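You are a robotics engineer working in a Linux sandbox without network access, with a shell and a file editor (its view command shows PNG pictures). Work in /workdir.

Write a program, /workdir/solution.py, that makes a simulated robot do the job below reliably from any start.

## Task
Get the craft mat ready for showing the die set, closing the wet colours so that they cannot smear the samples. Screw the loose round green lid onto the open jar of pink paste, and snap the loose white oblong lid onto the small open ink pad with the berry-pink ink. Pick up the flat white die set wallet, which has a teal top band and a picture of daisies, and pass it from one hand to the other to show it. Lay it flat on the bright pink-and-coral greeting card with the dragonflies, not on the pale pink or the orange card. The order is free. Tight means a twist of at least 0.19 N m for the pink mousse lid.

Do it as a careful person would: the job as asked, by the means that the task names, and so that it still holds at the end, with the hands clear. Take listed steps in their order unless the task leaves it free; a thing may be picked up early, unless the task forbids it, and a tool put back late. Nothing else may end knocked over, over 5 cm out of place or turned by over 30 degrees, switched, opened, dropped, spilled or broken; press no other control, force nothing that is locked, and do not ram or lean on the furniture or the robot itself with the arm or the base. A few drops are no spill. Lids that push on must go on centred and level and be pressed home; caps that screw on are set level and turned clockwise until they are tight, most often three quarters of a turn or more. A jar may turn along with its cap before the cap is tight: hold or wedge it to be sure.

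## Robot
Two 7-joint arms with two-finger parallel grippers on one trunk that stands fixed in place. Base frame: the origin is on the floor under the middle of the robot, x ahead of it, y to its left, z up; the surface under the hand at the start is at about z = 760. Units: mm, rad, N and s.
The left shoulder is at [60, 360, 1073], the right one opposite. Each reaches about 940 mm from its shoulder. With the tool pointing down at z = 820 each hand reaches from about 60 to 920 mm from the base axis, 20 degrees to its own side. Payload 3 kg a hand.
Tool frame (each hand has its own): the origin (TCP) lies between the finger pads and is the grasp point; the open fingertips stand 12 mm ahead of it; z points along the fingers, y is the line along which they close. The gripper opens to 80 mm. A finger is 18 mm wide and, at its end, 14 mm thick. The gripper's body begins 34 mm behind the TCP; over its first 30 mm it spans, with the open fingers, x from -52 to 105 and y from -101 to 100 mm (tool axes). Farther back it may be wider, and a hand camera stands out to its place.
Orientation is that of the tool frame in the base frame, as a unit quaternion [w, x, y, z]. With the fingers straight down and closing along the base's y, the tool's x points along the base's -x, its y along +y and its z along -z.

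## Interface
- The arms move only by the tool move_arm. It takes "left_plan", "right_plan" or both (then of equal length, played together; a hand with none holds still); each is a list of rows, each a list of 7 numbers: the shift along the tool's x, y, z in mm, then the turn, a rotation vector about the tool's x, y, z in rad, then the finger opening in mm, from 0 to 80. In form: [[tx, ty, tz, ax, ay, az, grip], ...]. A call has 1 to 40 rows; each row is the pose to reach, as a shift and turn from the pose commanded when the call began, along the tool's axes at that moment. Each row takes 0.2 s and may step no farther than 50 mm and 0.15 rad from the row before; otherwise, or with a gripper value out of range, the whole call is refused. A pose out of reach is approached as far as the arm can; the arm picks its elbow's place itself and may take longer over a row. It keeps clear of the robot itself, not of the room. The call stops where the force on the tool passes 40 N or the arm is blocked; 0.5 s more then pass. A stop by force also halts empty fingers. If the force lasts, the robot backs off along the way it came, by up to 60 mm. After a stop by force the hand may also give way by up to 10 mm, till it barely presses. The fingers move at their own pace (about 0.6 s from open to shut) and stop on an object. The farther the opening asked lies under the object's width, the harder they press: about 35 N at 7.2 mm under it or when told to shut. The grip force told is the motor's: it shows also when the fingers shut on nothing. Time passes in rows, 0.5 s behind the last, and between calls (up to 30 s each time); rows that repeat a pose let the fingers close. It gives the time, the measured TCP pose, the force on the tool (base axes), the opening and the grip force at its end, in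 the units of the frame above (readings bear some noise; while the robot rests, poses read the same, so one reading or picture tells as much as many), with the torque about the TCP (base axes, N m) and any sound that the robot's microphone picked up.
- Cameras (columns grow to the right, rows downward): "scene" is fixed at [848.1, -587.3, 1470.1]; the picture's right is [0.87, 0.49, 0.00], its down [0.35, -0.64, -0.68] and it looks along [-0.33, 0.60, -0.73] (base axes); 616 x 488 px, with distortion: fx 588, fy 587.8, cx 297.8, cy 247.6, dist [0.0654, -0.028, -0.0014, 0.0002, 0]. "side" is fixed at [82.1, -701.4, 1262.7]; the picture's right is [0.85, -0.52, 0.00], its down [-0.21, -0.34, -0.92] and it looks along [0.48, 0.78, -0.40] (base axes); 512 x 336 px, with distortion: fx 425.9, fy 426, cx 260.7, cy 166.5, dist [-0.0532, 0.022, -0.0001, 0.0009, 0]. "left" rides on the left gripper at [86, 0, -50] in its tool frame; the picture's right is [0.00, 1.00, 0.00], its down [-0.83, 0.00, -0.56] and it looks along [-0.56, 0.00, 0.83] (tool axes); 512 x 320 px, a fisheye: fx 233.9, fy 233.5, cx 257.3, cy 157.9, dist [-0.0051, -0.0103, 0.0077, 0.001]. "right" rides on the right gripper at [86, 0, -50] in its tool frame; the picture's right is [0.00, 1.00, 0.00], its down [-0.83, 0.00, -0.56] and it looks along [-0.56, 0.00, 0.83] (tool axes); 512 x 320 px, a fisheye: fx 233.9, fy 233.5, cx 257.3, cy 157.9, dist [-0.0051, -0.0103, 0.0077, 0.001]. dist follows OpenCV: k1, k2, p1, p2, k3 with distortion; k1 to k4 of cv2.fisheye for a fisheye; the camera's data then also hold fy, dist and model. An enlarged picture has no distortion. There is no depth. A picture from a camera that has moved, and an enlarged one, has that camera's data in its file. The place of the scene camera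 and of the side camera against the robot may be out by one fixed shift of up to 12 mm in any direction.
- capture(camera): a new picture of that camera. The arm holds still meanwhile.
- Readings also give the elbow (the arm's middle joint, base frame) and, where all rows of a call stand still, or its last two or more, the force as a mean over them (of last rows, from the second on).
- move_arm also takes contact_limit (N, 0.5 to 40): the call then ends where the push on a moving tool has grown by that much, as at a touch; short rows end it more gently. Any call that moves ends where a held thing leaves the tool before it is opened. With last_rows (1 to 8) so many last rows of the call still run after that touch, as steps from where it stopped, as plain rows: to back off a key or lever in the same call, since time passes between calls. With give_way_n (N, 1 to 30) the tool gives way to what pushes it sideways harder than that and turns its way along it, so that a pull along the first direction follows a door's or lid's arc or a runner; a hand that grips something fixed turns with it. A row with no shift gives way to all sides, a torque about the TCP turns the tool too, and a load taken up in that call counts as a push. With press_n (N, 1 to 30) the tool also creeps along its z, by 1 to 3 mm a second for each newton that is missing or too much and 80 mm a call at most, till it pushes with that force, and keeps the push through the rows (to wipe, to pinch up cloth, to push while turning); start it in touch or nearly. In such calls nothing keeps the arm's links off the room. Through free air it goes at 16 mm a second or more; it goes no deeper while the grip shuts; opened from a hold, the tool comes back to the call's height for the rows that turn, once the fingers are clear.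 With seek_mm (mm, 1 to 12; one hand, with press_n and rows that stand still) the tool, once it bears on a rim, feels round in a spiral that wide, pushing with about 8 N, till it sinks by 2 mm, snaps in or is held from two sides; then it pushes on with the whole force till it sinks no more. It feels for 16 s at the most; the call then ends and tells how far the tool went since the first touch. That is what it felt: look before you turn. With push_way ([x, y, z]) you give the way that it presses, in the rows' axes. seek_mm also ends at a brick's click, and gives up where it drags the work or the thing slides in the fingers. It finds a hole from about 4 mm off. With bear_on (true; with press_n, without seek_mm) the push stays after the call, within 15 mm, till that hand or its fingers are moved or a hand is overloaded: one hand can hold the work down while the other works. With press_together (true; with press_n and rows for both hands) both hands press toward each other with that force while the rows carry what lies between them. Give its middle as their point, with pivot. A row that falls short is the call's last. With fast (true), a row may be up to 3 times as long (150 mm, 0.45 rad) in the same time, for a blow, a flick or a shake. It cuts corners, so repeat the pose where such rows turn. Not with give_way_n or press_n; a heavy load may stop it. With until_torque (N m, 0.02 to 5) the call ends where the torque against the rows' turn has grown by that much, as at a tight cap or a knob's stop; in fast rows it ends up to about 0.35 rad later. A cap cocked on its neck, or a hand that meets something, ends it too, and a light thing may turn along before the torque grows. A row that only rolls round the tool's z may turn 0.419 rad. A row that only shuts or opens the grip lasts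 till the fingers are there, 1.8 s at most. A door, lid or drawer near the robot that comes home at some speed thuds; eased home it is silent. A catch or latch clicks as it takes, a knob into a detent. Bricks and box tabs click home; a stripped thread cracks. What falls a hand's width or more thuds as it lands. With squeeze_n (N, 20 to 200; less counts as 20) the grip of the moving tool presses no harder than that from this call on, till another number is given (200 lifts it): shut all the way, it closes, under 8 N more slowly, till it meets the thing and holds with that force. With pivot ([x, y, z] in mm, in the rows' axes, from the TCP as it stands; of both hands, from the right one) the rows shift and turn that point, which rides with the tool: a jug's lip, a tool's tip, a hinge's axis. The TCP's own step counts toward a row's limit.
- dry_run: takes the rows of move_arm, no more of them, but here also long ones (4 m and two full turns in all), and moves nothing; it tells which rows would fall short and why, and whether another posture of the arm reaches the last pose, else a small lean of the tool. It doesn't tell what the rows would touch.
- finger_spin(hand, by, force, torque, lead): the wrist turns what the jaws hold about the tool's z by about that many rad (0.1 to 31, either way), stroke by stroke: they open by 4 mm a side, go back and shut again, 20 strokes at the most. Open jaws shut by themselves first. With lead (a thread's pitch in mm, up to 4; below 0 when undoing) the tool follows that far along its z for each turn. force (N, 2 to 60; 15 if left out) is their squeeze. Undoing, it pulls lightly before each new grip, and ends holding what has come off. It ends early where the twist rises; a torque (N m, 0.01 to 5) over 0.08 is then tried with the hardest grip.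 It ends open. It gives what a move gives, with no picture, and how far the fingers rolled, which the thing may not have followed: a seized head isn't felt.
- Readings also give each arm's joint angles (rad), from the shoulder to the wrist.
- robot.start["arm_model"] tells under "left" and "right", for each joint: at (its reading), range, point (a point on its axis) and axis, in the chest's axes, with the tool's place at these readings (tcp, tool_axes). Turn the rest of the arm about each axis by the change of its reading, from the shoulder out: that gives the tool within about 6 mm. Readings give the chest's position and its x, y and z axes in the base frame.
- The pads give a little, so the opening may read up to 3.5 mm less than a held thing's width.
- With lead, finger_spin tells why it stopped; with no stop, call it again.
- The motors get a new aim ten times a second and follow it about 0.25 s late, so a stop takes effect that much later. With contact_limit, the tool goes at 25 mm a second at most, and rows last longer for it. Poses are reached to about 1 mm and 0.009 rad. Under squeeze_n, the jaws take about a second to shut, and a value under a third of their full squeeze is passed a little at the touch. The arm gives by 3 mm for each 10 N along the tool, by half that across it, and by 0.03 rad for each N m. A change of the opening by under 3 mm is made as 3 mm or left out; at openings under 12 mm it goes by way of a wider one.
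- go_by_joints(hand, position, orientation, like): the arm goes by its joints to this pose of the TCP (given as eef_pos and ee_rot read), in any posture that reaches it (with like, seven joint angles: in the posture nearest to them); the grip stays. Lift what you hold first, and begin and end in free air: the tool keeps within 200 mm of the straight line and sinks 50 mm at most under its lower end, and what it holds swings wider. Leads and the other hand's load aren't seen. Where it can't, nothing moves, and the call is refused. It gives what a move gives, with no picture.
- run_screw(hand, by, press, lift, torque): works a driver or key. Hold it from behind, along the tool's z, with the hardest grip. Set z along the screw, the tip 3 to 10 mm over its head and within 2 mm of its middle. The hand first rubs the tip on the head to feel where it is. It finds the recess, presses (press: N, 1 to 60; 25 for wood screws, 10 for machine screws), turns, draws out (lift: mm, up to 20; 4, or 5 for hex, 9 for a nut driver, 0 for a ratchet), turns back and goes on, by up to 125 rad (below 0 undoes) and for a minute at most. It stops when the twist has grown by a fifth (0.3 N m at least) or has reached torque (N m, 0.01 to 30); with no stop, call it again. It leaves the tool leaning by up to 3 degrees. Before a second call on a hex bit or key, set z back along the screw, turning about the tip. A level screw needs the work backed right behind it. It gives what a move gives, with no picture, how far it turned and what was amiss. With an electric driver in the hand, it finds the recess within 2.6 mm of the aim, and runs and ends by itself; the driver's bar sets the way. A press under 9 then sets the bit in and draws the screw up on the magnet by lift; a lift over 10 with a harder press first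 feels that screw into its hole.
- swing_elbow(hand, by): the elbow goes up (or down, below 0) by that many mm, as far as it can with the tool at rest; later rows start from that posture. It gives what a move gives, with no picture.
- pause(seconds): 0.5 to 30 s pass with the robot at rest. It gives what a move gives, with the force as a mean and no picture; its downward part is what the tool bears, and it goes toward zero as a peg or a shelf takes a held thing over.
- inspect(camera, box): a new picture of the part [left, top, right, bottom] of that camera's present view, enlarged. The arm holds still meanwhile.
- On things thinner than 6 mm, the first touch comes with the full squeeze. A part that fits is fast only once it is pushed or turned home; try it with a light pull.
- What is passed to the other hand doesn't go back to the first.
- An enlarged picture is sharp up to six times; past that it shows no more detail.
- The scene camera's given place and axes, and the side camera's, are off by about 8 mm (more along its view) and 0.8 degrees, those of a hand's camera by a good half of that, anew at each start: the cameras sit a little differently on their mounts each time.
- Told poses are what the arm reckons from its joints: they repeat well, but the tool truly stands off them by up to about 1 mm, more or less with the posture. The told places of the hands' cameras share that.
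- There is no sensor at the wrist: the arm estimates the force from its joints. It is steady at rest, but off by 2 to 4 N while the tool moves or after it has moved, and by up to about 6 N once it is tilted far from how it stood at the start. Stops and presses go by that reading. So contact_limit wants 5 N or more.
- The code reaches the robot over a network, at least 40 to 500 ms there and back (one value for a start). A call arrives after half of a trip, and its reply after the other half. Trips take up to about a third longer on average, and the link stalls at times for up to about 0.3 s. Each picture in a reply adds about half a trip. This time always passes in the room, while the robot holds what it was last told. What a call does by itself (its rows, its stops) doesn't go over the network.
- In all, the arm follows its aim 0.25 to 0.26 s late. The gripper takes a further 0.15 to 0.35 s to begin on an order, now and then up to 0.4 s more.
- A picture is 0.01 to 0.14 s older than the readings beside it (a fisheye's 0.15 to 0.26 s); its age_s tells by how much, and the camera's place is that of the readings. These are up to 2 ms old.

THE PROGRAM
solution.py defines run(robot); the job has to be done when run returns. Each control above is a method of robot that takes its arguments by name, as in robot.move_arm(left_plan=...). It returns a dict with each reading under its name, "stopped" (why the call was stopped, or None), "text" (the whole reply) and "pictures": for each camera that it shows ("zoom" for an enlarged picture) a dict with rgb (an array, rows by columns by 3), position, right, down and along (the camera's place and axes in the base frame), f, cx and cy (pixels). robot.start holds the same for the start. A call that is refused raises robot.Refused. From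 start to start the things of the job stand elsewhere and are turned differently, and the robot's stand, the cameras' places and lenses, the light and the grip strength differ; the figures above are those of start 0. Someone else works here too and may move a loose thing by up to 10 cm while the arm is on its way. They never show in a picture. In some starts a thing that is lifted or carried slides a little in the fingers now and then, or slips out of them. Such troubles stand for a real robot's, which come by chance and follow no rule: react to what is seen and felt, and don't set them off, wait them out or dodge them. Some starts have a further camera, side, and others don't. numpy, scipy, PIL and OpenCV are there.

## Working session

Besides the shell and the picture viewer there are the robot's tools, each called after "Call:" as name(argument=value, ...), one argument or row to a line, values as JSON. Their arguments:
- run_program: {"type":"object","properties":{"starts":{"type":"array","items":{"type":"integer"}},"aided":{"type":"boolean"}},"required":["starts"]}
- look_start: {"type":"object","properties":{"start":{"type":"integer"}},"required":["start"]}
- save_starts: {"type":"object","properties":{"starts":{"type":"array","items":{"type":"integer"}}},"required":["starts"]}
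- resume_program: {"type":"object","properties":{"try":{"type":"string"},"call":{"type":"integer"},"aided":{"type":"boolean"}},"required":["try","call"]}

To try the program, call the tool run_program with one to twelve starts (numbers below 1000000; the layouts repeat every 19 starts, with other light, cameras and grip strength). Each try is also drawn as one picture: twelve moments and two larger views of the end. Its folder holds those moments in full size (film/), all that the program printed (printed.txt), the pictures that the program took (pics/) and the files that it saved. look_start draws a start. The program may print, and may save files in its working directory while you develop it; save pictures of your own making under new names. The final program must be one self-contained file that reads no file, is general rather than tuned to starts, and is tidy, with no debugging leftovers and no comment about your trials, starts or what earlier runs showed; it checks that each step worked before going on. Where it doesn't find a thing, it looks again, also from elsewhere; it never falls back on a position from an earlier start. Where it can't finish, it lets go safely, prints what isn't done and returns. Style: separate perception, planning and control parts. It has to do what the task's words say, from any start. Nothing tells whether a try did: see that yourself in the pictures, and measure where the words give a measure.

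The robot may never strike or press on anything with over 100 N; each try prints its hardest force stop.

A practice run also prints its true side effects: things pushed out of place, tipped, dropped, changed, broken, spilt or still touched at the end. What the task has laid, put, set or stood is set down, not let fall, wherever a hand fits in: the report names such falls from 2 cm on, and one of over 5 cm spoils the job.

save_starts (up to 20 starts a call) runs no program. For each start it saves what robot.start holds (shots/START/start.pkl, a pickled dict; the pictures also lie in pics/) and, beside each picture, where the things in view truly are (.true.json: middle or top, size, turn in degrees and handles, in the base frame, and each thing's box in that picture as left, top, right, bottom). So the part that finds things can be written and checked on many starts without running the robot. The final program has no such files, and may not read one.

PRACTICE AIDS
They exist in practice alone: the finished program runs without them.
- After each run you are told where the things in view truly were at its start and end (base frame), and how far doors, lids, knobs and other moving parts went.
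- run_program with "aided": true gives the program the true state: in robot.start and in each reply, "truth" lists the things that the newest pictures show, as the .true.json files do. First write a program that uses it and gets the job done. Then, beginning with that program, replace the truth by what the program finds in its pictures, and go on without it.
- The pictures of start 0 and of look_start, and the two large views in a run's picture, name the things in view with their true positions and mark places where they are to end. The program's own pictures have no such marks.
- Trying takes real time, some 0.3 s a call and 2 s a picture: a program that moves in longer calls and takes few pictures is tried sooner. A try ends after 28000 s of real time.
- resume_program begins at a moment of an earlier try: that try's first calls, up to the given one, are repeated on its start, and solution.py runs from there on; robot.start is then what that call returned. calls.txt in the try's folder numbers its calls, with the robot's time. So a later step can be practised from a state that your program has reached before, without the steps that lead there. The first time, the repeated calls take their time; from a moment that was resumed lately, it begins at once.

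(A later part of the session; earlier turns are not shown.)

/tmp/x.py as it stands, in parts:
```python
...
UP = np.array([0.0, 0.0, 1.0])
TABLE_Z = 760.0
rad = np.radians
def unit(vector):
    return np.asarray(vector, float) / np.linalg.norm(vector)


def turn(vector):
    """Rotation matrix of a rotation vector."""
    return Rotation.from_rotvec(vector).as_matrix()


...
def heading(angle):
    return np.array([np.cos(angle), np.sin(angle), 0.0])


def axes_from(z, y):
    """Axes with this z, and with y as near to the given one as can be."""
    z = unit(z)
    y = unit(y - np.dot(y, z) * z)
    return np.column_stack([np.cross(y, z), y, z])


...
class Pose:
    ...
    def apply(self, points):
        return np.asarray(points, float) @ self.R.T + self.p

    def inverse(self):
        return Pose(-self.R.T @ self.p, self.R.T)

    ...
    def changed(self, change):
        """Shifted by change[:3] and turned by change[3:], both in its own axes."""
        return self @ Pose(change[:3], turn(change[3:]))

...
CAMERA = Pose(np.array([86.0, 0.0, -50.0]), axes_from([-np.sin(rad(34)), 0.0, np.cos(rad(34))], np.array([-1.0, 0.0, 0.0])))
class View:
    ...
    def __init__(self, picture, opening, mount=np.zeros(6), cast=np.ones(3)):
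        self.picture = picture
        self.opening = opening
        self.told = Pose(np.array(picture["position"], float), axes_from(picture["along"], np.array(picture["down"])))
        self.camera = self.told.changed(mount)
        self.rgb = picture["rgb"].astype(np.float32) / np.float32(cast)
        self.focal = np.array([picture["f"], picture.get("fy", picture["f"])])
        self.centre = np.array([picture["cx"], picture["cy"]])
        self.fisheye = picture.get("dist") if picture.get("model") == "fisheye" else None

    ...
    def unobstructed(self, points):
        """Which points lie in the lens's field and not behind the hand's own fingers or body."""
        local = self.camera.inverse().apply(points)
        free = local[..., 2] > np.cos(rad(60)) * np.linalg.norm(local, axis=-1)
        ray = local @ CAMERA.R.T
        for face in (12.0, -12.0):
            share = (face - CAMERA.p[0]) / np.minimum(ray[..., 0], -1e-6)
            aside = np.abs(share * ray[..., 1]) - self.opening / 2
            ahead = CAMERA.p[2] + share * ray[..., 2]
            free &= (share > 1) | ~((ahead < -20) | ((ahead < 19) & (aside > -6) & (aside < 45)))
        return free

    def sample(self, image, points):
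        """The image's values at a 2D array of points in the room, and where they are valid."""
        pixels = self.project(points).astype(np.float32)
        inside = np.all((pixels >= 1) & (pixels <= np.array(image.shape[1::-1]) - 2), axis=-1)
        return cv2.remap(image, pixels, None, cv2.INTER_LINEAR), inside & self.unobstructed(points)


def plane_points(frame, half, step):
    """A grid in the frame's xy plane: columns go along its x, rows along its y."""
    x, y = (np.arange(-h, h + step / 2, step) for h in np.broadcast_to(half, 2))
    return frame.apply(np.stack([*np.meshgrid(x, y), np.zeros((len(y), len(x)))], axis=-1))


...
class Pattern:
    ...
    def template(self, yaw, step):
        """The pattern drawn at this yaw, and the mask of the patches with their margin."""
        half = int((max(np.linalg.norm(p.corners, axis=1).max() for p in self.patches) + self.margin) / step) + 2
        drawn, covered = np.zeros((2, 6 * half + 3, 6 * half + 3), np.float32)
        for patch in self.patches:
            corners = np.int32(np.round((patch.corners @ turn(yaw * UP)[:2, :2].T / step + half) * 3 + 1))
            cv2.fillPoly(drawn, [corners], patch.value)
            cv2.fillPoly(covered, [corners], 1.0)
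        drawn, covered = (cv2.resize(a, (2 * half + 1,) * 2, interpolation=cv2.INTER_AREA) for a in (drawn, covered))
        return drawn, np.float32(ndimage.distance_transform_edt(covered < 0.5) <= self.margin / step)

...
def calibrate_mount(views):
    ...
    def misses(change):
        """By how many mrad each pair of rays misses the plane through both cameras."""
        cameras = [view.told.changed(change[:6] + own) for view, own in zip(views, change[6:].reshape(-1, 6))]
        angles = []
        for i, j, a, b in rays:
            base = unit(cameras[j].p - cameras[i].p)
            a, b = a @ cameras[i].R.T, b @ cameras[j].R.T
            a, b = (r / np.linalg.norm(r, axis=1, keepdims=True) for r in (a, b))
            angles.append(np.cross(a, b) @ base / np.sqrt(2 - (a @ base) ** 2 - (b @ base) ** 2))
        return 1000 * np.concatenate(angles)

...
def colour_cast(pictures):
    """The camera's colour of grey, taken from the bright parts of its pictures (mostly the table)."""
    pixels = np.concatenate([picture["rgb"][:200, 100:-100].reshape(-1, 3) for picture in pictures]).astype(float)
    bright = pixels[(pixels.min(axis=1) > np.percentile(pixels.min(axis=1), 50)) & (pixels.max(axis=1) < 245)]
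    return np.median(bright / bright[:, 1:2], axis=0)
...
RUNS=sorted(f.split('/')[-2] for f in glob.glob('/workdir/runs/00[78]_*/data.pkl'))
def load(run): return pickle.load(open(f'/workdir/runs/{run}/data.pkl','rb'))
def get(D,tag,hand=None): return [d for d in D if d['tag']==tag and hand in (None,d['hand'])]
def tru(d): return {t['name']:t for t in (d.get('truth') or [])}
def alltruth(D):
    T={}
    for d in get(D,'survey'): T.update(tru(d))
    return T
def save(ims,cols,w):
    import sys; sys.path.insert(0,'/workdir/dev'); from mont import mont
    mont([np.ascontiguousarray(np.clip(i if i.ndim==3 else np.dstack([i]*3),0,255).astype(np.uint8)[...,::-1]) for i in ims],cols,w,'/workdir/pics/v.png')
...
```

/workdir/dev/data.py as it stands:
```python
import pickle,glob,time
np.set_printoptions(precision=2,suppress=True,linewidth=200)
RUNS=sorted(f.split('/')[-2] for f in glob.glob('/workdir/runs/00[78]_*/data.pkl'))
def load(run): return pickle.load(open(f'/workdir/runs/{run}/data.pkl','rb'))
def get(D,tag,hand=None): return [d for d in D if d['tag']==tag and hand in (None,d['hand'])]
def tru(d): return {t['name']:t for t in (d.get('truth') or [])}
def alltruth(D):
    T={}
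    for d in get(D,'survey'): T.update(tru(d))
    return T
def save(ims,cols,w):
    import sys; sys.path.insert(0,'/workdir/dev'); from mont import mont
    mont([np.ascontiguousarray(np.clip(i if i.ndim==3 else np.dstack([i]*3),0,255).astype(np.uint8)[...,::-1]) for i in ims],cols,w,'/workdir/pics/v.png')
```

```bash
cd /workdir; cat > src/b_perception.py <<'E'


# ======================================================================================
# Perception: pictures
# ======================================================================================

class View:
    """A picture of a hand camera, plain (fisheye) or enlarged (pinhole), with the fingers' opening."""

    def __init__(self, picture, opening, mount=np.zeros(6), cast=np.ones(3)):
        self.picture = picture
        self.opening = opening
        self.told = Pose(np.array(picture["position"], float), axes_from(picture["along"], np.array(picture["down"])))
        self.camera = self.told.changed(mount)
        self.rgb = picture["rgb"].astype(np.float32) / np.float32(cast)
        self.focal = np.array([picture["f"], picture.get("fy", picture["f"])])
        self.centre = np.array([picture["cx"], picture["cy"]])
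        self.fisheye = picture.get("dist") if picture.get("model") == "fisheye" else None

    def project(self, points):
        local = self.camera.inverse().apply(points)
        if self.fisheye is None:
            return local[..., :2] / np.maximum(local[..., 2:], 1e-3) * self.focal + self.centre
        radius = np.hypot(local[..., :1], local[..., 1:2]) + 1e-9
        angle = np.arctan2(radius, local[..., 2:])
        angle = angle * np.polyval([*self.fisheye[::-1], 1.0], angle ** 2)
        return local[..., :2] / radius * angle * self.focal + self.centre

    def unobstructed(self, points):
        """Which points lie in the lens's field and not behind the hand's own fingers or body."""
        local = self.camera.inverse().apply(points)
        free = local[..., 2] > np.cos(rad(60)) * np.linalg.norm(local, axis=-1)
        ray = local @ CAMERA.R.T
        for face in (10.0, -10.0):
            share = (face - CAMERA.p[0]) / np.minimum(ray[..., 0], -1e-6)
            aside = np.abs(share * ray[..., 1]) - self.opening / 2
            ahead = CAMERA.p[2] + share * ray[..., 2]
            free &= (share > 1) | ~((ahead < -26) | ((ahead < 14) & (aside > -3) & (aside < 32)))
        return free

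    def sample(self, image, points):
        """The image's values at a 2D array of points in the room, and where they are valid."""
        pixels = self.project(points).astype(np.float32)
        inside = np.all((pixels >= 1) & (pixels <= np.array(image.shape[1::-1]) - 2), axis=-1)
        return cv2.remap(image, pixels, None, cv2.INTER_LINEAR), inside & self.unobstructed(points)


def plane_points(frame, half, step):
    """A grid in the frame's xy plane: columns go along its x, rows along its y."""
    x, y = (np.arange(-h, h + step / 2, step) for h in np.broadcast_to(half, 2))
    return frame.apply(np.stack([*np.meshgrid(x, y), np.zeros((len(y), len(x)))], axis=-1))


def colour_cast(pictures):
    """The camera's colour of grey, taken from the bright parts of its pictures (mostly the table)."""
    pixels = np.concatenate([picture["rgb"][:200, 100:-100].reshape(-1, 3) for picture in pictures]).astype(float)
    bright = pixels[(pixels.min(axis=1) > np.median(pixels.min(axis=1))) & (pixels.max(axis=1) < 245)]
    return np.median(bright / bright[:, 1:2], axis=0)


def chroma(rgb):
    """Red and blue against green, free of the brightness."""
    level = rgb.mean(axis=-1) + 15
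    return (rgb[..., 0] - rgb[..., 1]) / level, (rgb[..., 2] - rgb[..., 1]) / level


def colour_filter(hue, width, rise, fall=(8.0, 9.0)):
    """A filter that gives 1 within width of a hue (degrees), where the strength lies between the two ramps."""
    def passes(rgb):
        red, blue = chroma(cv2.GaussianBlur(rgb, None, 0.6))
        strength = np.hypot(red, blue)
        off = np.abs((np.degrees(np.arctan2(blue, red)) - hue + 180) % 360 - 180)
        return np.float32(np.clip(2 - off / width, 0, 1) * np.interp(strength, [*rise, *fall], [0, 1, 1, 0]))
    return passes


def redness(rgb):
    return chroma(rgb)[0]


def darkness(rgb):
    return -rgb[..., 1]


# ======================================================================================
# Perception: finding and measuring flat patterns
# ======================================================================================

@dataclass
class Patch:
    """A polygon on a thing's top face. It runs counter-clockwise round what the colour filter shows
    brighter, clockwise round a hole; depth is the height of a side in the same colour."""
    corners: np.ndarray
    value: float = 1.0
    depth: float = 0.0
    closed: bool = True


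def oblong(x, y, length, width, radius=0.0):
    corners = []
    for quarter, (sx, sy) in enumerate([(1, 1), (-1, 1), (-1, -1), (1, -1)]):
        middle = np.array([x + sx * (length / 2 - radius), y + sy * (width / 2 - radius)])
        steps = np.linspace(0, 1, 4) if radius else [0]
        corners += [middle + radius * heading((quarter + s) * np.pi / 2)[:2] for s in steps]
    return np.array(corners)


def disc(radius):
    return radius * np.array([heading(a)[:2] for a in np.linspace(0, 2 * np.pi, 120, endpoint=False)])


@dataclass
class Pattern:
    """What a top face looks like through a colour filter, with a blank margin round it."""
    colour: callable
    patches: list
    margin: float = 5.0

    @property
    def radius(self):
        return max(np.linalg.norm(patch.corners, axis=1).max() for patch in self.patches)

    def template(self, yaw, step):
        """The pattern drawn at this yaw, and the mask of the patches with their margin."""
        half = int((self.radius + self.margin) / step) + 2
        drawn, covered = np.zeros((2, 6 * half + 3, 6 * half + 3), np.float32)
        for patch in self.patches:
            corners = np.int32(np.round((patch.corners @ turn(yaw * UP)[:2, :2].T / step + half) * 3 + 1))
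            cv2.fillPoly(drawn, [corners], patch.value)
            cv2.fillPoly(covered, [corners], 1.0)
        drawn, covered = (cv2.resize(a, (2 * half + 1,) * 2, interpolation=cv2.INTER_AREA) for a in (drawn, covered))
        return drawn, np.float32(ndimage.distance_transform_edt(covered < 0.5) <= self.margin / step)

    def edges(self):
        """Points along the outlines, the normals towards their darker side, and their depths."""
        outlines = [np.vstack([p.corners, p.corners[:1]]) if p.closed else p.corners for p in self.patches]
        spacing = sum(np.linalg.norm(np.diff(outline, axis=0), axis=1).sum() for outline in outlines) / 240
        rows = []
        for patch, outline in zip(self.patches, outlines):
            for a, b in zip(outline, outline[1:]):
                count = int(round(np.linalg.norm(b - a) / spacing))
                normal = np.cross([*unit(b - a), 0], UP)
                rows += [[*(a + (b - a) * (k + 1) / (count + 1)), 0, *normal, patch.depth] for k in range(count)]
        rows = np.array(rows)
        return rows[:, :3], rows[:, 3:6], rows[:, 6]


def search(views, pattern, frames, half, step, yaws):
    """Slides and turns the pattern over the frames' planes. Returns its best pose and score (1 is a full match)."""
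    images = [pattern.colour(view.rgb) for view in views]
    templates = [pattern.template(yaw, step) for yaw in yaws]
    best, best_score = None, -np.inf
    for frame in frames:
        grid = plane_points(frame, half, step)
        total, weights = np.zeros((2, *grid.shape[:2]), np.float32)
        for view, image in zip(views, images):
            values, valid = view.sample(image, grid)
            sight = view.camera.p - grid
            weight = valid * ((sight @ frame.R[:, 2]) ** 2 / np.sum(sight ** 2, axis=-1)) ** 3
            total += weight * values
            weights += weight
        seen = total / np.maximum(weights, 1e-9)
        for yaw, (drawn, mask) in zip(yaws, templates):
            overlap = cv2.filter2D(seen, -1, drawn, borderType=cv2.BORDER_CONSTANT)
            present = cv2.filter2D(seen ** 2, -1, mask, borderType=cv2.BORDER_CONSTANT)
            score = (2 * overlap - present) / np.sum(drawn ** 2)
            if score.max() > best_score:
                best_score = float(score.max())
                best = Pose(grid[np.unravel_index(score.argmax(), score.shape)], frame.R @ turn(yaw * UP))
    return best, best_score


def find_edges(view, image, pattern_edges, pose, reach):
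    """Looks for each edge point within reach of where the pose puts it.

    Returns the points that were found, their normals, their pixels and the picture's way across the edge.
    """
    points, normals, depths = pattern_edges
    side_seen = np.sum((pose.inverse().apply(view.camera.p) - points) * normals, axis=1) > 0
    rim = points - np.outer(depths * side_seen, UP)
    offsets = np.arange(-24, 25) * reach / 16
    profiles, valid = view.sample(image, pose.apply(rim[:, None] + offsets[:, None] * normals[:, None]))
    slope = -ndimage.gaussian_filter1d(profiles, 2.5, order=1, mode="nearest")
    peak = 8 + slope[:, 8:-8].argmax(axis=1)
    before, top, after = (slope[np.arange(len(rim)), peak + k] for k in (-1, 0, 1))
    use = valid.all(axis=1) & (top > 1e-4) & (top >= before) & (top >= after)
    if use.sum() < 12:
        return None
    use &= top > 0.2 * np.median(top[use])
    shift = offsets[peak] + (after - before) / np.maximum(2 * top - before - after, 1e-9) * reach / 32
    edge = (rim + shift[:, None] * normals)[use]
    pixels = view.project(pose.apply(edge))
    along = view.project(pose.apply(edge + 0.1 * np.cross(UP, normals[use]))) - pixels
    return rim[use], normals[use], pixels, along[:, ::-1] * [1, -1] / np.linalg.norm(along, axis=1, keepdims=True)


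def refine(views, pattern, start, spread, reaches):
    """Fits the pattern's edges to the views; spread tells how far each of the pose's six numbers may be off.

    Returns the pose, and the share of the edges that lie in place in the view that shows most of them.
    """
    edges = pattern.edges()
    images = [pattern.colour(view.rgb) for view in views]
    spread = np.array([*spread, 0.5])  # the seventh number lets all patches swell, as blur makes them
    scaled = np.zeros(7)
    for reach in reaches:
        pose = start.changed((scaled * spread)[:6])
        found = [(view, find_edges(view, image, edges, pose, reach)) for view, image in zip(views, images)]
        found = [(view, *hits) for view, hits in found if hits]
        if not found:
            return start, 0.0

        def misses(x):
            moved, swell = start.changed((x * spread)[:6]), x[6] * spread[6]
            return [np.sum((view.project(moved.apply(rim + swell * normals)) - pixels) * across, axis=1)
                    for view, rim, normals, pixels, across in found]

        for _ in range(4):
            off = np.concatenate(misses(scaled))
            noise = max(1.5 * np.median(np.abs(off)), 0.3)
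            weight = 0.4 / noise / (1 + (off / (2.5 * noise)) ** 2)
            scaled = least_squares(lambda x: np.append(np.concatenate(misses(x)) * weight, x), scaled, method="lm").x
    in_place = max(np.sum(np.abs(off) < 2.0) for off in misses(scaled))
    global DBG; DBG=(scaled[6]*spread[6],noise)  #DEV
    return start.changed((scaled * spread)[:6]), in_place / len(edges[0])


# ======================================================================================
# Perception: how a hand camera truly sits on its mount
# ======================================================================================

FINGER_CORNER = 49.0  # the outer corners of the open finger pads, either side of FINGER_FACE
FINGER_FACE = Pose(np.array([9.0, 0.65, 9.9]), axes_from([1, 0, 0], UP))
FINGER_PADS = Pattern(darkness, [Patch(np.array([[0, -13], [0, 0], [-8, 0]]) + [FINGER_CORNER, 0], closed=False),
                                 Patch(np.array([[8, 0], [0, 0], [0, -13]]) - [FINGER_CORNER, 0], closed=False)])


def finger_face(views):
    """Where the open finger pads appear, in the camera's frame, or None. Only they are dark in every view."""
    view = View({**views[0].picture, "rgb": np.max([other.picture["rgb"] for other in views], axis=0)}, np.inf)
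    told = view.told @ CAMERA.inverse() @ FINGER_FACE
    starts = [told.changed(np.array([x, y, 0, 0, 0, 0])) for x in (-5, 5) for y in (-8, 0, 8)]
    fits = [refine([view], FINGER_PADS, start, [5, 5, 8, 1e-4, 1e-4, 0.02], (10, 5, 2, 1.2)) for start in starts]
    face, share = max(fits, key=lambda fit: fit[1])
    return view.told.inverse() @ face if share > 0.85 else None


def match_features(views):
    """For pairs of views, the rays (each in its camera's frame) along which both see the same feature."""
    grid = plane_points(Pose.level(600, 0, TABLE_Z, 0), (400, 520), 1.0)
    sift = cv2.SIFT_create(2500, contrastThreshold=0.012)
    found = []
    for view in views:
        grey, valid = view.sample(view.rgb[..., 1].copy(), grid)
        valid &= np.linalg.norm(grid - view.camera.p, axis=-1) < 600
        grey = np.clip(grey * 200 / np.percentile(grey[valid], 90), 0, 255).astype(np.uint8)
        keys = sift.detect(grey, ndimage.binary_erosion(valid, iterations=8).astype(np.uint8))
        upright = {key.pt: cv2.KeyPoint(*key.pt, key.size, 0, key.response, key.octave) for key in keys}
        keys, marks = sift.compute(grey, list(upright.values()))
        rays = view.told.inverse().apply(np.reshape([[*key.pt, 0.0] for key in keys], (-1, 3)) + grid[0, 0])
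        found.append((rays / np.linalg.norm(rays, axis=1, keepdims=True), marks))
    pairs = []
    for (i, (a, marks_a)), (j, (b, marks_b)) in itertools.combinations(enumerate(found), 2):
        matches = cv2.BFMatcher().knnMatch(marks_a, marks_b, k=2) if min(len(a), len(b)) > 8 else []
        good = [best for best, second in matches if best.distance < 0.7 * second.distance]
        if len(good) >= 8:
            pairs.append((i, j, a[[m.queryIdx for m in good]], b[[m.trainIdx for m in good]]))
    return pairs


def calibrate_mount(views):
    """The change of the camera's told pose that makes the views' rays meet and puts the fingers in place."""
    pairs = match_features(views)
    face = finger_face(views)
    corners = [[-FINGER_CORNER, 0, 0], [FINGER_CORNER, 0, 0]]
    true_corners = (CAMERA.inverse() @ FINGER_FACE).apply(corners)

    def finger_misses(change):
        if face is None:
            return np.zeros(4)
        seen, meant = face.apply(corners), (true_corners - change[:3]) @ turn(change[3:6])
        return (meant[:, :2] - seen[:, :2] * meant[:, 2:] / seen[:, 2:]).ravel()

    def ray_misses(change):
        """By how many mrad each pair of rays misses the plane through both cameras."""
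        cameras = [view.told.changed(change[:6] + own) for view, own in zip(views, change[6:].reshape(-1, 6))]
        angles = [np.zeros(1)]
        for i, j, a, b in pairs:
            base = unit(cameras[j].p - cameras[i].p)
            a, b = a @ cameras[i].R.T, b @ cameras[j].R.T
            angles.append(np.cross(a, b) @ base / np.sqrt(2 - (a @ base) ** 2 - (b @ base) ** 2))
        return 1000 * np.concatenate(angles)

    # Six numbers for the mount, and six small ones for the arm's own error at each view.
    spread = np.concatenate([np.repeat([6.0, 0.008], 3), np.tile(np.repeat([0.4, 0.0007], 3), len(views))])
    scaled = np.zeros(len(spread))
    for noise in (30, 15, 8, 4, 2, 2):
        weight = 1.5 / noise / (1 + (ray_misses(scaled * spread) / noise) ** 2)
        scaled = least_squares(lambda x: np.concatenate([ray_misses(x * spread) * weight,
                                                         finger_misses(x * spread) / 0.1, x]), scaled, method="lm").x
    return (scaled * spread)[:6]
E
cat > src/c_things.py <<'E'


# ======================================================================================
# Perception: the things of the job. A thing's pose is that of the middle of its top face.
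# ======================================================================================

@dataclass
class Thing:
    name: str
    size: tuple  # length, width, height
    rough: Pattern  # for finding it
    fine: Pattern  # for measuring it
    period: float  # the turn after which it looks the same (0 if it is round)
    enough: float = 0.45  # the least score of the rough pattern

    @property
    def radius(self):
        return np.hypot(*self.size[:2]) / 2 if self.size[0] != self.size[1] else self.size[0] / 2

    def yaws(self, step):
        return np.arange(0, max(self.period, step) - 1e-6, step)


SWATCHES = [Patch(oblong(3.25 + 8.35 * i, 8.35 * j, 7.17, 7.17), 0.62 + 0.14 * (j - i))
            for i in (-1, 0, 1) for j in (-1, 0, 1)]
PAD_LID = Thing("white lid", (68.5, 39, 12), Pattern(colour_filter(16, 6, (0.0, 0.8)), SWATCHES, 7),
                Pattern(redness, SWATCHES), 2 * np.pi)
FELT = [Patch(oblong(0, 0, 54.5, 27.9, 3), depth=5)]
INK_PAD = Thing("open ink pad", (67, 39, 13), Pattern(colour_filter(15, 7, (0.25, 0.5)), FELT, 4),
                Pattern(redness, FELT), np.pi)
JAR_LID = Thing("green lid", (67, 67, 13.5),
                Pattern(colour_filter(-170, 14, (0.04, 0.11), (0.33, 0.45)),
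                        [Patch(disc(33), depth=11), Patch(oblong(0, 0, 33.5, 42.4)[::-1], 0.0)]),
                Pattern(darkness, [Patch(oblong(0, 0, 33.5, 42.4)), Patch(oblong(0, 0, 32.4, 41.3)[::-1])]), np.pi)
JAR = Thing("open jar", (66, 66, 36),
            Pattern(colour_filter(0, 18, (0.025, 0.07), (0.17, 0.25)), [Patch(disc(31), depth=12)], 12),
            Pattern(colour_filter(0, 60, (0.0, 0.14)), [Patch(disc(30.3))]), 0.0)
WALLET_PRINT = [Patch(oblong(84.4, 0, 36.2, 150)), Patch(oblong(-0.8, 25.8, 107.8, 73.4), 0.7)]
WALLET = Thing("wallet", (205, 150, 4), Pattern(colour_filter(166, 14, (0.06, 0.3)), WALLET_PRINT, 12),
               Pattern(colour_filter(166, 40, (0.0, 0.5)), WALLET_PRINT), 2 * np.pi)
CARD_PRINT = Pattern(colour_filter(14, 17, (0.3, 0.55)), [Patch(oblong(0, 0, 173, 124))], 12)
CARD = Thing("dragonfly card", (181, 133, 5), CARD_PRINT, CARD_PRINT, np.pi)

LYING = [3, 3, 4, 1e-4, 1e-4, 0.1]  # how far a fit may move a thing that lies level


def find_thing(views, thing, middle=(600, 0), half=(400, 520), floors=(TABLE_Z + 3,)):
    """The pose of a thing that lies level on one of these floors within the area, or None."""
    frames = [Pose.level(*middle, floor + thing.size[2], 0) for floor in floors]
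    step = max(thing.rough.radius / 25, 1.2)
    pose, score = search(views, thing.rough, frames, half, step, thing.yaws(rad(10)))
    global SCORE; SCORE=score  #DEV
    if score < thing.enough:
        return None
    near = sorted(views, key=lambda view: np.linalg.norm(view.camera.p - pose.p))[:5]
    spread = np.multiply(LYING, [step, step, step, 1, 1, 1])
    return refine(near, thing.rough, pose, spread, step * np.array([3, 2, 1.5]))[0]
E
cat > dev/c8.py <<'E'
M={}
NAMES={'white lid':('pink dye pad lid',772),'open ink pad':('pink dye ink pad',779),'green lid':('pink mousse lid',773.5),'open jar':('pink mousse jar',802),'wallet':('die set wallet',851),'dragonfly card':('dragonfly greeting card',771)}
def err(P,t,z,per):
    y=np.degrees(P.yaw)-t['yaw']-90; per=np.degrees(per)
    return np.array([*(P.p-[*t['centre'][:2],z]),(y+per/2)%per-per/2 if per else 0])
def truths(D):
    T=alltruth(D)
    for d in D[1:]:
        for k,t in tru(d).items(): T.setdefault(k,t)
    return T
if __name__=='__main__':
  for run in RUNS:
    D=load(run); T=truths(D); V=[]
    for h in ('right','left'):
        S=get(D,'survey',h); cast=colour_cast([d['pic'] for d in S]); m=calibrate_mount([View(d['pic'],80) for d in S]); M[run,h]=(m,cast)
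        V+=[View(d['pic'],80,m,cast) for d in S]
    for th in (PAD_LID,INK_PAD,JAR_LID,JAR,WALLET,CARD):
        t=time.time(); P=find_thing(V,th,floors=np.arange(760,920,15) if th is WALLET else (763,)); n,z=NAMES[th.name]
        print(run[-2:],th.name,round(SCORE,2),None if P is None else err(P,T[n],z,th.period),np.round(DBG,2),round(time.time()-t,1))
  pickle.dump(M,open('/workdir/dev/mounts.pkl','wb'))
E
cat src/[abc]_*.py dev/data.py dev/c8.py > /tmp/x.py; python3 /tmp/x.py | sort -k2,4 -s | sort -s -k2,3
```

```text
20 dragonfly card 0.88 [-0.81 -0.01 -2.57  0.28] [0.75 0.68] 0.3
34 dragonfly card 0.89 [-0.81 -1.32 -0.64  0.43] [0.58 0.77] 0.3
38 dragonfly card 0.89 [-0.18 -2.07 -0.43  0.33] [0.82 0.82] 0.3
41 dragonfly card 0.89 [-0.12  0.02 -0.48  0.25] [0.87 0.68] 0.3
46 dragonfly card 0.89 [ 0.37 -1.58 -0.95  0.35] [0.58 0.76] 0.3
55 dragonfly card 0.89 [-0.11 -2.79 -0.15  0.18] [0.55 0.81] 0.4
20 green lid 0.9 [-0.09  0.2  -2.43  0.41] [0.31 0.64] 1.5
46 green lid 0.9 [ 0.67 -0.98 -1.33  0.06] [0.31 0.48] 1.7
34 green lid 0.91 [-0.51 -1.06 -0.42 -0.06] [0.32 0.46] 1.5
55 green lid 0.91 [-0.27 -1.56 -0.78 -0.16] [0.34 0.46] 1.6
38 green lid 0.92 [ 0.07 -0.97  0.03  0.32] [0.36 0.45] 1.5
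41 green lid 0.92 [-0.12  0.64 -0.7  -0.04] [0.3  0.41] 1.5
20 open ink pad 0.96 [ 0.35  0.27 -2.77 -0.1 ] [-0.41  0.41] 1.7
34 open ink pad 0.96 [ 0.29 -0.34  0.99  0.3 ] [-0.34  0.42] 1.7
38 open ink pad 0.96 [ 0.59 -0.52 -2.3  -0.02] [-0.42  0.3 ] 1.7
41 open ink pad 0.96 [ 0.26  0.85 -2.11  0.08] [-0.4  0.3] 1.8
46 open ink pad 0.96 [ 1.25 -0.88 -1.78 -0.11] [-0.56  0.33] 1.9
55 open ink pad 0.96 [-0.3  -0.75 -1.81 -0.01] [-0.55  0.35] 1.8
34 open jar 0.8 [-1.11 -0.8  -4.4   0.  ] [1.27 0.3 ] 1.0
46 open jar 0.86 [ 0.07 -0.88 -4.87  0.  ] [1.22 0.3 ] 1.1
20 open jar 0.88 [ 0.77  0.05 -6.07  0.  ] [0.96 0.4 ] 1.0
55 open jar 0.89 [-1.3  -0.61 -4.2   0.  ] [0.82 0.45] 1.1
41 open jar 0.9 [-0.52  0.16 -5.96  0.  ] [1.52 0.3 ] 1.0
38 open jar 0.91 [-0.92 -1.   -7.55  0.  ] [0.85 0.41] 1.1
38 wallet 0.86 [ 2.18 -1.32  0.21  0.11] [-0.32  0.53] 1.8
41 wallet 0.87 [ 2.05  0.96 -0.09  0.09] [-0.39  0.42] 1.8
55 wallet 0.87 [ 3.02 -1.05 -0.95 -0.05] [-0.17  0.76] 2.0
34 wallet 0.88 [ 1.82 -0.56 -0.38  0.04] [-0.37  0.69] 1.7
46 wallet 0.88 [ 2.7  -0.15 -0.38 -0.01] [-0.37  0.4 ] 1.9
20 wallet 0.89 [ 0.93  1.42 -1.19 -0.14] [-0.34  0.39] 1.7
34 white lid 0.83 [-0.66 -0.23 -0.9   0.77] [-0.61  0.53] 2.1
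46 white lid 0.83 [ 0.95 -0.59 -1.41 -0.32] [-0.71  0.55] 2.2
55 white lid 0.83 [-0.4  -1.15 -0.48  0.08] [-0.68  0.57] 2.3
20 white lid 0.84 [ 0.6  -0.38 -0.84  0.46] [-0.78  0.49] 2.2
38 white lid 0.87 [ 0.44 -0.55 -1.18 -0.29] [-0.69  0.49] 2.2
41 white lid 0.88 [ 0.02  0.81 -0.97  0.04] [-0.84  0.49] 2.3
```

```bash
cd /workdir; cat > dev/c9.py <<'E'
M=pickle.load(open('/workdir/dev/mounts.pkl','rb'))
out={}
for run in RUNS:
    D=load(run); T=truths(D)
    def view(tag,k=0):
        d=get(D,tag)[k]; return View(d['pic'],d['width'],*M[run,d['hand']]),d
    def lying(tag,th,z=None,name=None):
        v,d=view(tag); n,z0=NAMES[th.name]; t=tru(d).get(n,T[n]); z=z or z0
        P=find_thing([v],th,t['centre'][:2],15,(z-th.size[2],)); s=SCORE
        if P is None: out.setdefault(tag,[]).append([s]+[np.nan]*7); return
        P,sh=refine([v],th.fine,P,LYING,(2,1,.6)); out.setdefault(tag,[]).append([s,sh,*err(P,t,z,th.period),*DBG])
    lying('padlid_z',PAD_LID); lying('padlid2_z',PAD_LID); lying('pad_z',INK_PAD); lying('padclosed_z',PAD_LID,784)
    lying('lid_z',JAR_LID); lying('lid2_z',JAR_LID); lying('jar_z',JAR); lying('jarclosed_z',JAR_LID,809)
    for tag,th,dz in (('padlid_held',PAD_LID,2.5),('lid_held',JAR_LID,3)):
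        v,d=view(tag); tcp=d['pose'][0]
        P,s=search([v],th.rough,[Pose.level(*tcp[:2],tcp[2]-dz,0)],50,.8,th.yaws(rad(5)))
        P,sh=refine([v],th.rough,P,[3,3,3,.1,.1,.1],(3,2)); P,sh=refine([v],th.fine,P,[3,3,3,.1,.1,.1],(1.5,1,.6))
        y=d['pose'][1][:,1]; x=np.cross(y,-UP); o=P.p-tcp
        out.setdefault(tag,[]).append([s,sh,o@x,o@y,o[2]+dz,np.degrees(P.R[:,2]@x),np.degrees(P.R[:,2]@y),np.degrees(P.R[:,0]@x),*DBG])
for k,a in out.items():
    a=np.array(a); print(k,'mean',np.nanmean(a,0),'\n      std',np.nanstd(a,0), 'nan',np.isnan(a[:,1]).sum())
print(np.array(out['pad_z'])[:,2:4]-np.array(out['padlid_z'])[:,2:4])
print(np.array(out['jar_z'])[:,2:4]-np.array(out['jarclosed_z'])[:,2:4])
E
cat src/[abc]_*.py dev/data.py > /tmp/x.py; sed '/^if __name__/,$d' dev/c8.py >> /tmp/x.py; cat dev/c9.py >> /tmp/x.py; python3 /tmp/x.py
```

```text
padlid_z mean [ 0.87  1.   -0.6   0.03 -0.3  -0.02 -0.08  0.3 ] 
      std [0.03 0.   0.5  0.54 0.13 0.03 0.02 0.  ] nan 0
padlid2_z mean [ 0.84  1.   -0.62 -0.4  -0.48 -0.06 -0.07  0.3 ] 
      std [0.02 0.   0.43 0.7  0.26 0.03 0.02 0.  ] nan 0
pad_z mean [ 0.56  0.18 -0.13 -0.19  1.02 -0.02 -0.32  0.3 ] 
      std [0.   0.23 0.59 1.17 1.78 0.04 0.27 0.  ] nan 0
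padclosed_z mean [ 0.8   1.   -0.85 -0.02  0.08 -0.1  -0.08  0.3 ] 
      std [0.01 0.   0.54 0.66 0.19 0.15 0.02 0.  ] nan 0
lid_z mean [ 0. nan nan nan nan nan nan nan] 
      std [ 0. nan nan nan nan nan nan nan] nan 6
lid2_z mean [ 0. nan nan nan nan nan nan nan] 
      std [ 0. nan nan nan nan nan nan nan] nan 6
jar_z mean [0.32  nan  nan  nan  nan  nan  nan  nan] 
      std [ 0. nan nan nan nan nan nan nan] nan 6
jarclosed_z mean [0.02  nan  nan  nan  nan  nan  nan  nan] 
      std [0.01  nan  nan  nan  nan  nan  nan  nan] nan 6
padlid_held mean [ 0.9   1.    0.46  0.82 -0.61 -0.04 -0.06  0.15 -0.06  0.3 ] 
      std [0.01 0.   0.57 0.54 0.33 0.26 0.17 0.13 0.02 0.  ] nan 0
lid_held mean [  0.85   0.99  -0.54   1.16  -1.12   0.04  -0.13 -39.86   0.     0.3 ] 
      std [0.03 0.   0.43 0.41 0.29 0.12 0.15 2.67 0.01 0.  ] nan 0
[[ 0.26 -0.28]
 [ 1.46 -0.08]
 [-0.26 -0.87]
 [ 0.87  1.12]
 [ 0.26 -0.51]
 [ 0.21 -0.72]]
[[nan nan]
 [nan nan]
 [nan nan]
 [nan nan]
 [nan nan]
 [nan nan]]/tmp/x.py:489: RuntimeWarning: Mean of empty slice
  a=np.array(a); print(k,'mean',np.nanmean(a,0),'\n      std',np.nanstd(a,0), 'nan',np.isnan(a[:,1]).sum())
numpy/lib/_nanfunctions_impl.py:2015: RuntimeWarning: Degrees of freedom <= 0 for slice.
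  var = nanvar(a, axis=axis, dtype=dtype, out=out, ddof=ddof,
```

```bash
cd /workdir; sed -i 's/        grid = plane_points(frame, half, step)/        grid = plane_points(frame, np.add(half, pattern.radius + pattern.margin), step)/' src/b_perception.py
sed -i 's/,0)\],50,.8,/,0)],15,.8,/' dev/c9.py
cat src/[abc]_*.py dev/data.py > /tmp/x.py; sed '/^if __name__/,$d' dev/c8.py >> /tmp/x.py; cat dev/c9.py >> /tmp/x.py; python3 /tmp/x.py
```

```text
padlid_z mean [ 0.87  1.   -0.6   0.03 -0.3  -0.02 -0.08  0.3 ] 
      std [0.03 0.   0.5  0.54 0.13 0.03 0.02 0.  ] nan 0
padlid2_z mean [ 0.85  1.   -0.62 -0.4  -0.48 -0.06 -0.07  0.3 ] 
      std [0.01 0.   0.43 0.7  0.26 0.03 0.02 0.  ] nan 0
pad_z mean [ 0.94  0.09 -0.25 -0.46  1.47 -0.01 -0.31  0.3 ] 
      std [0.01 0.08 0.55 0.66 0.79 0.03 0.27 0.  ] nan 0
padclosed_z mean [ 0.79  1.   -0.85 -0.02  0.08 -0.1  -0.08  0.3 ] 
      std [0.01 0.   0.54 0.66 0.19 0.15 0.02 0.  ] nan 0
lid_z mean [ 0.96  0.99 -0.02 -1.58 -0.18 -0.03  0.    0.3 ] 
      std [0.01 0.   0.4  0.6  0.16 0.03 0.01 0.  ] nan 0
lid2_z mean [ 0.93  0.99  0.56 -1.29 -0.23 -0.04  0.    0.3 ] 
      std [0.02 0.   0.35 0.63 0.17 0.03 0.01 0.  ] nan 0
jar_z mean [ 0.96  0.79 -0.24 -1.71 -0.08  0.    0.11  1.49] 
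      std [0.01 0.08 0.4  0.4  0.35 0.   0.01 0.51] nan 0
jarclosed_z mean [ 0.92  0.99 -0.23 -0.95 -0.09  0.06  0.01  0.3 ] 
      std [0.01 0.   0.48 0.44 0.11 0.16 0.01 0.  ] nan 0
padlid_held mean [ 0.89  1.    0.46  0.82 -0.61 -0.04 -0.06  0.15 -0.06  0.3 ] 
      std [0.02 0.   0.57 0.54 0.34 0.26 0.17 0.13 0.02 0.  ] nan 0
lid_held mean [  0.85   0.99  -0.54   1.16  -1.12   0.04  -0.13 -39.86   0.     0.3 ] 
      std [0.03 0.   0.43 0.41 0.29 0.12 0.16 2.67 0.01 0.  ] nan 0
[[ 0.26 -0.28]
 [ 1.48 -0.06]
 [-0.25 -0.87]
 [ 0.13 -0.48]
 [ 0.26 -0.51]
 [ 0.22 -0.72]]
[[-0.25 -0.63]
 [ 0.46 -0.31]
 [-0.73 -0.42]
 [-0.1  -0.73]
 [ 0.4  -1.41]
 [ 0.11 -1.06]]
```

```bash
cd /workdir; cat > dev/c10.py <<'E'
M=pickle.load(open('/workdir/dev/mounts.pkl','rb'))
ims=[]
for run in RUNS[1:4]:
    D=load(run); T=truths(D)
    d=get(D,'jar_z')[0]; v=View(d['pic'],d['width'],*M[run,'right']); t=T['pink mousse jar']
    P=find_thing([v],JAR,t['centre'][:2],15,(766,)); P,sh=refine([v],JAR.fine,P,LYING,(2,1,.6)); print(v.camera.p-P.p)
    a=np.linspace(0,2*np.pi,900); r=np.arange(22,35,.08)
    g=P.apply(np.stack([r[:,None]*np.cos(a),r[:,None]*np.sin(a),0*r[:,None]*a],-1))
    im,_=v.sample(v.rgb,g); im[int((30.3-22)/.08),::6]=[0,0,255]; ims.append(im*1.2); ims.append(v.sample(JAR.fine.colour(v.rgb),g)[0]*255)
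d=get(D,'pad_z')[0]; v=View(d['pic'],d['width'],*M[run,'right']); t=T['pink dye ink pad']
P=find_thing([v],INK_PAD,t['centre'][:2],15,(766,)); print(P.p,DBG)
for rs in ((2,),(2,1),(2,1,.6)): print(refine([v],INK_PAD.fine,P,LYING,rs),DBG)
g=plane_points(P,(36,20),.08); im,ok=v.sample(v.rgb,g); im[~ok]*=.5; ims+=[im,v.sample(redness(v.rgb),g)[0]*255]
save(ims,2,900)
E
cat src/[abc]_*.py dev/data.py > /tmp/x.py; sed '/^if __name__/,$d' dev/c8.py >> /tmp/x.py; cat dev/c10.py >> /tmp/x.py; python3 /tmp/x.py | grep -v '^  '
```

```text
[ -0.11   3.7  160.91]
[  4.5   -2.02 154.65]
[  1.72  -0.5  158.45]
[ 538.73 -156.73  781.33] (np.float64(-0.6771856713252261), 0.3)
(Pose(p=array([ 538.79, -156.9 ,  782.31]), R=array([[ 0.91, -0.41,  0.  ],
(Pose(p=array([ 538.8 , -156.91,  782.38]), R=array([[ 0.91, -0.41,  0.  ],
(Pose(p=array([ 538.63, -156.37,  778.79]), R=array([[ 0.91, -0.41, -0.  ],
```

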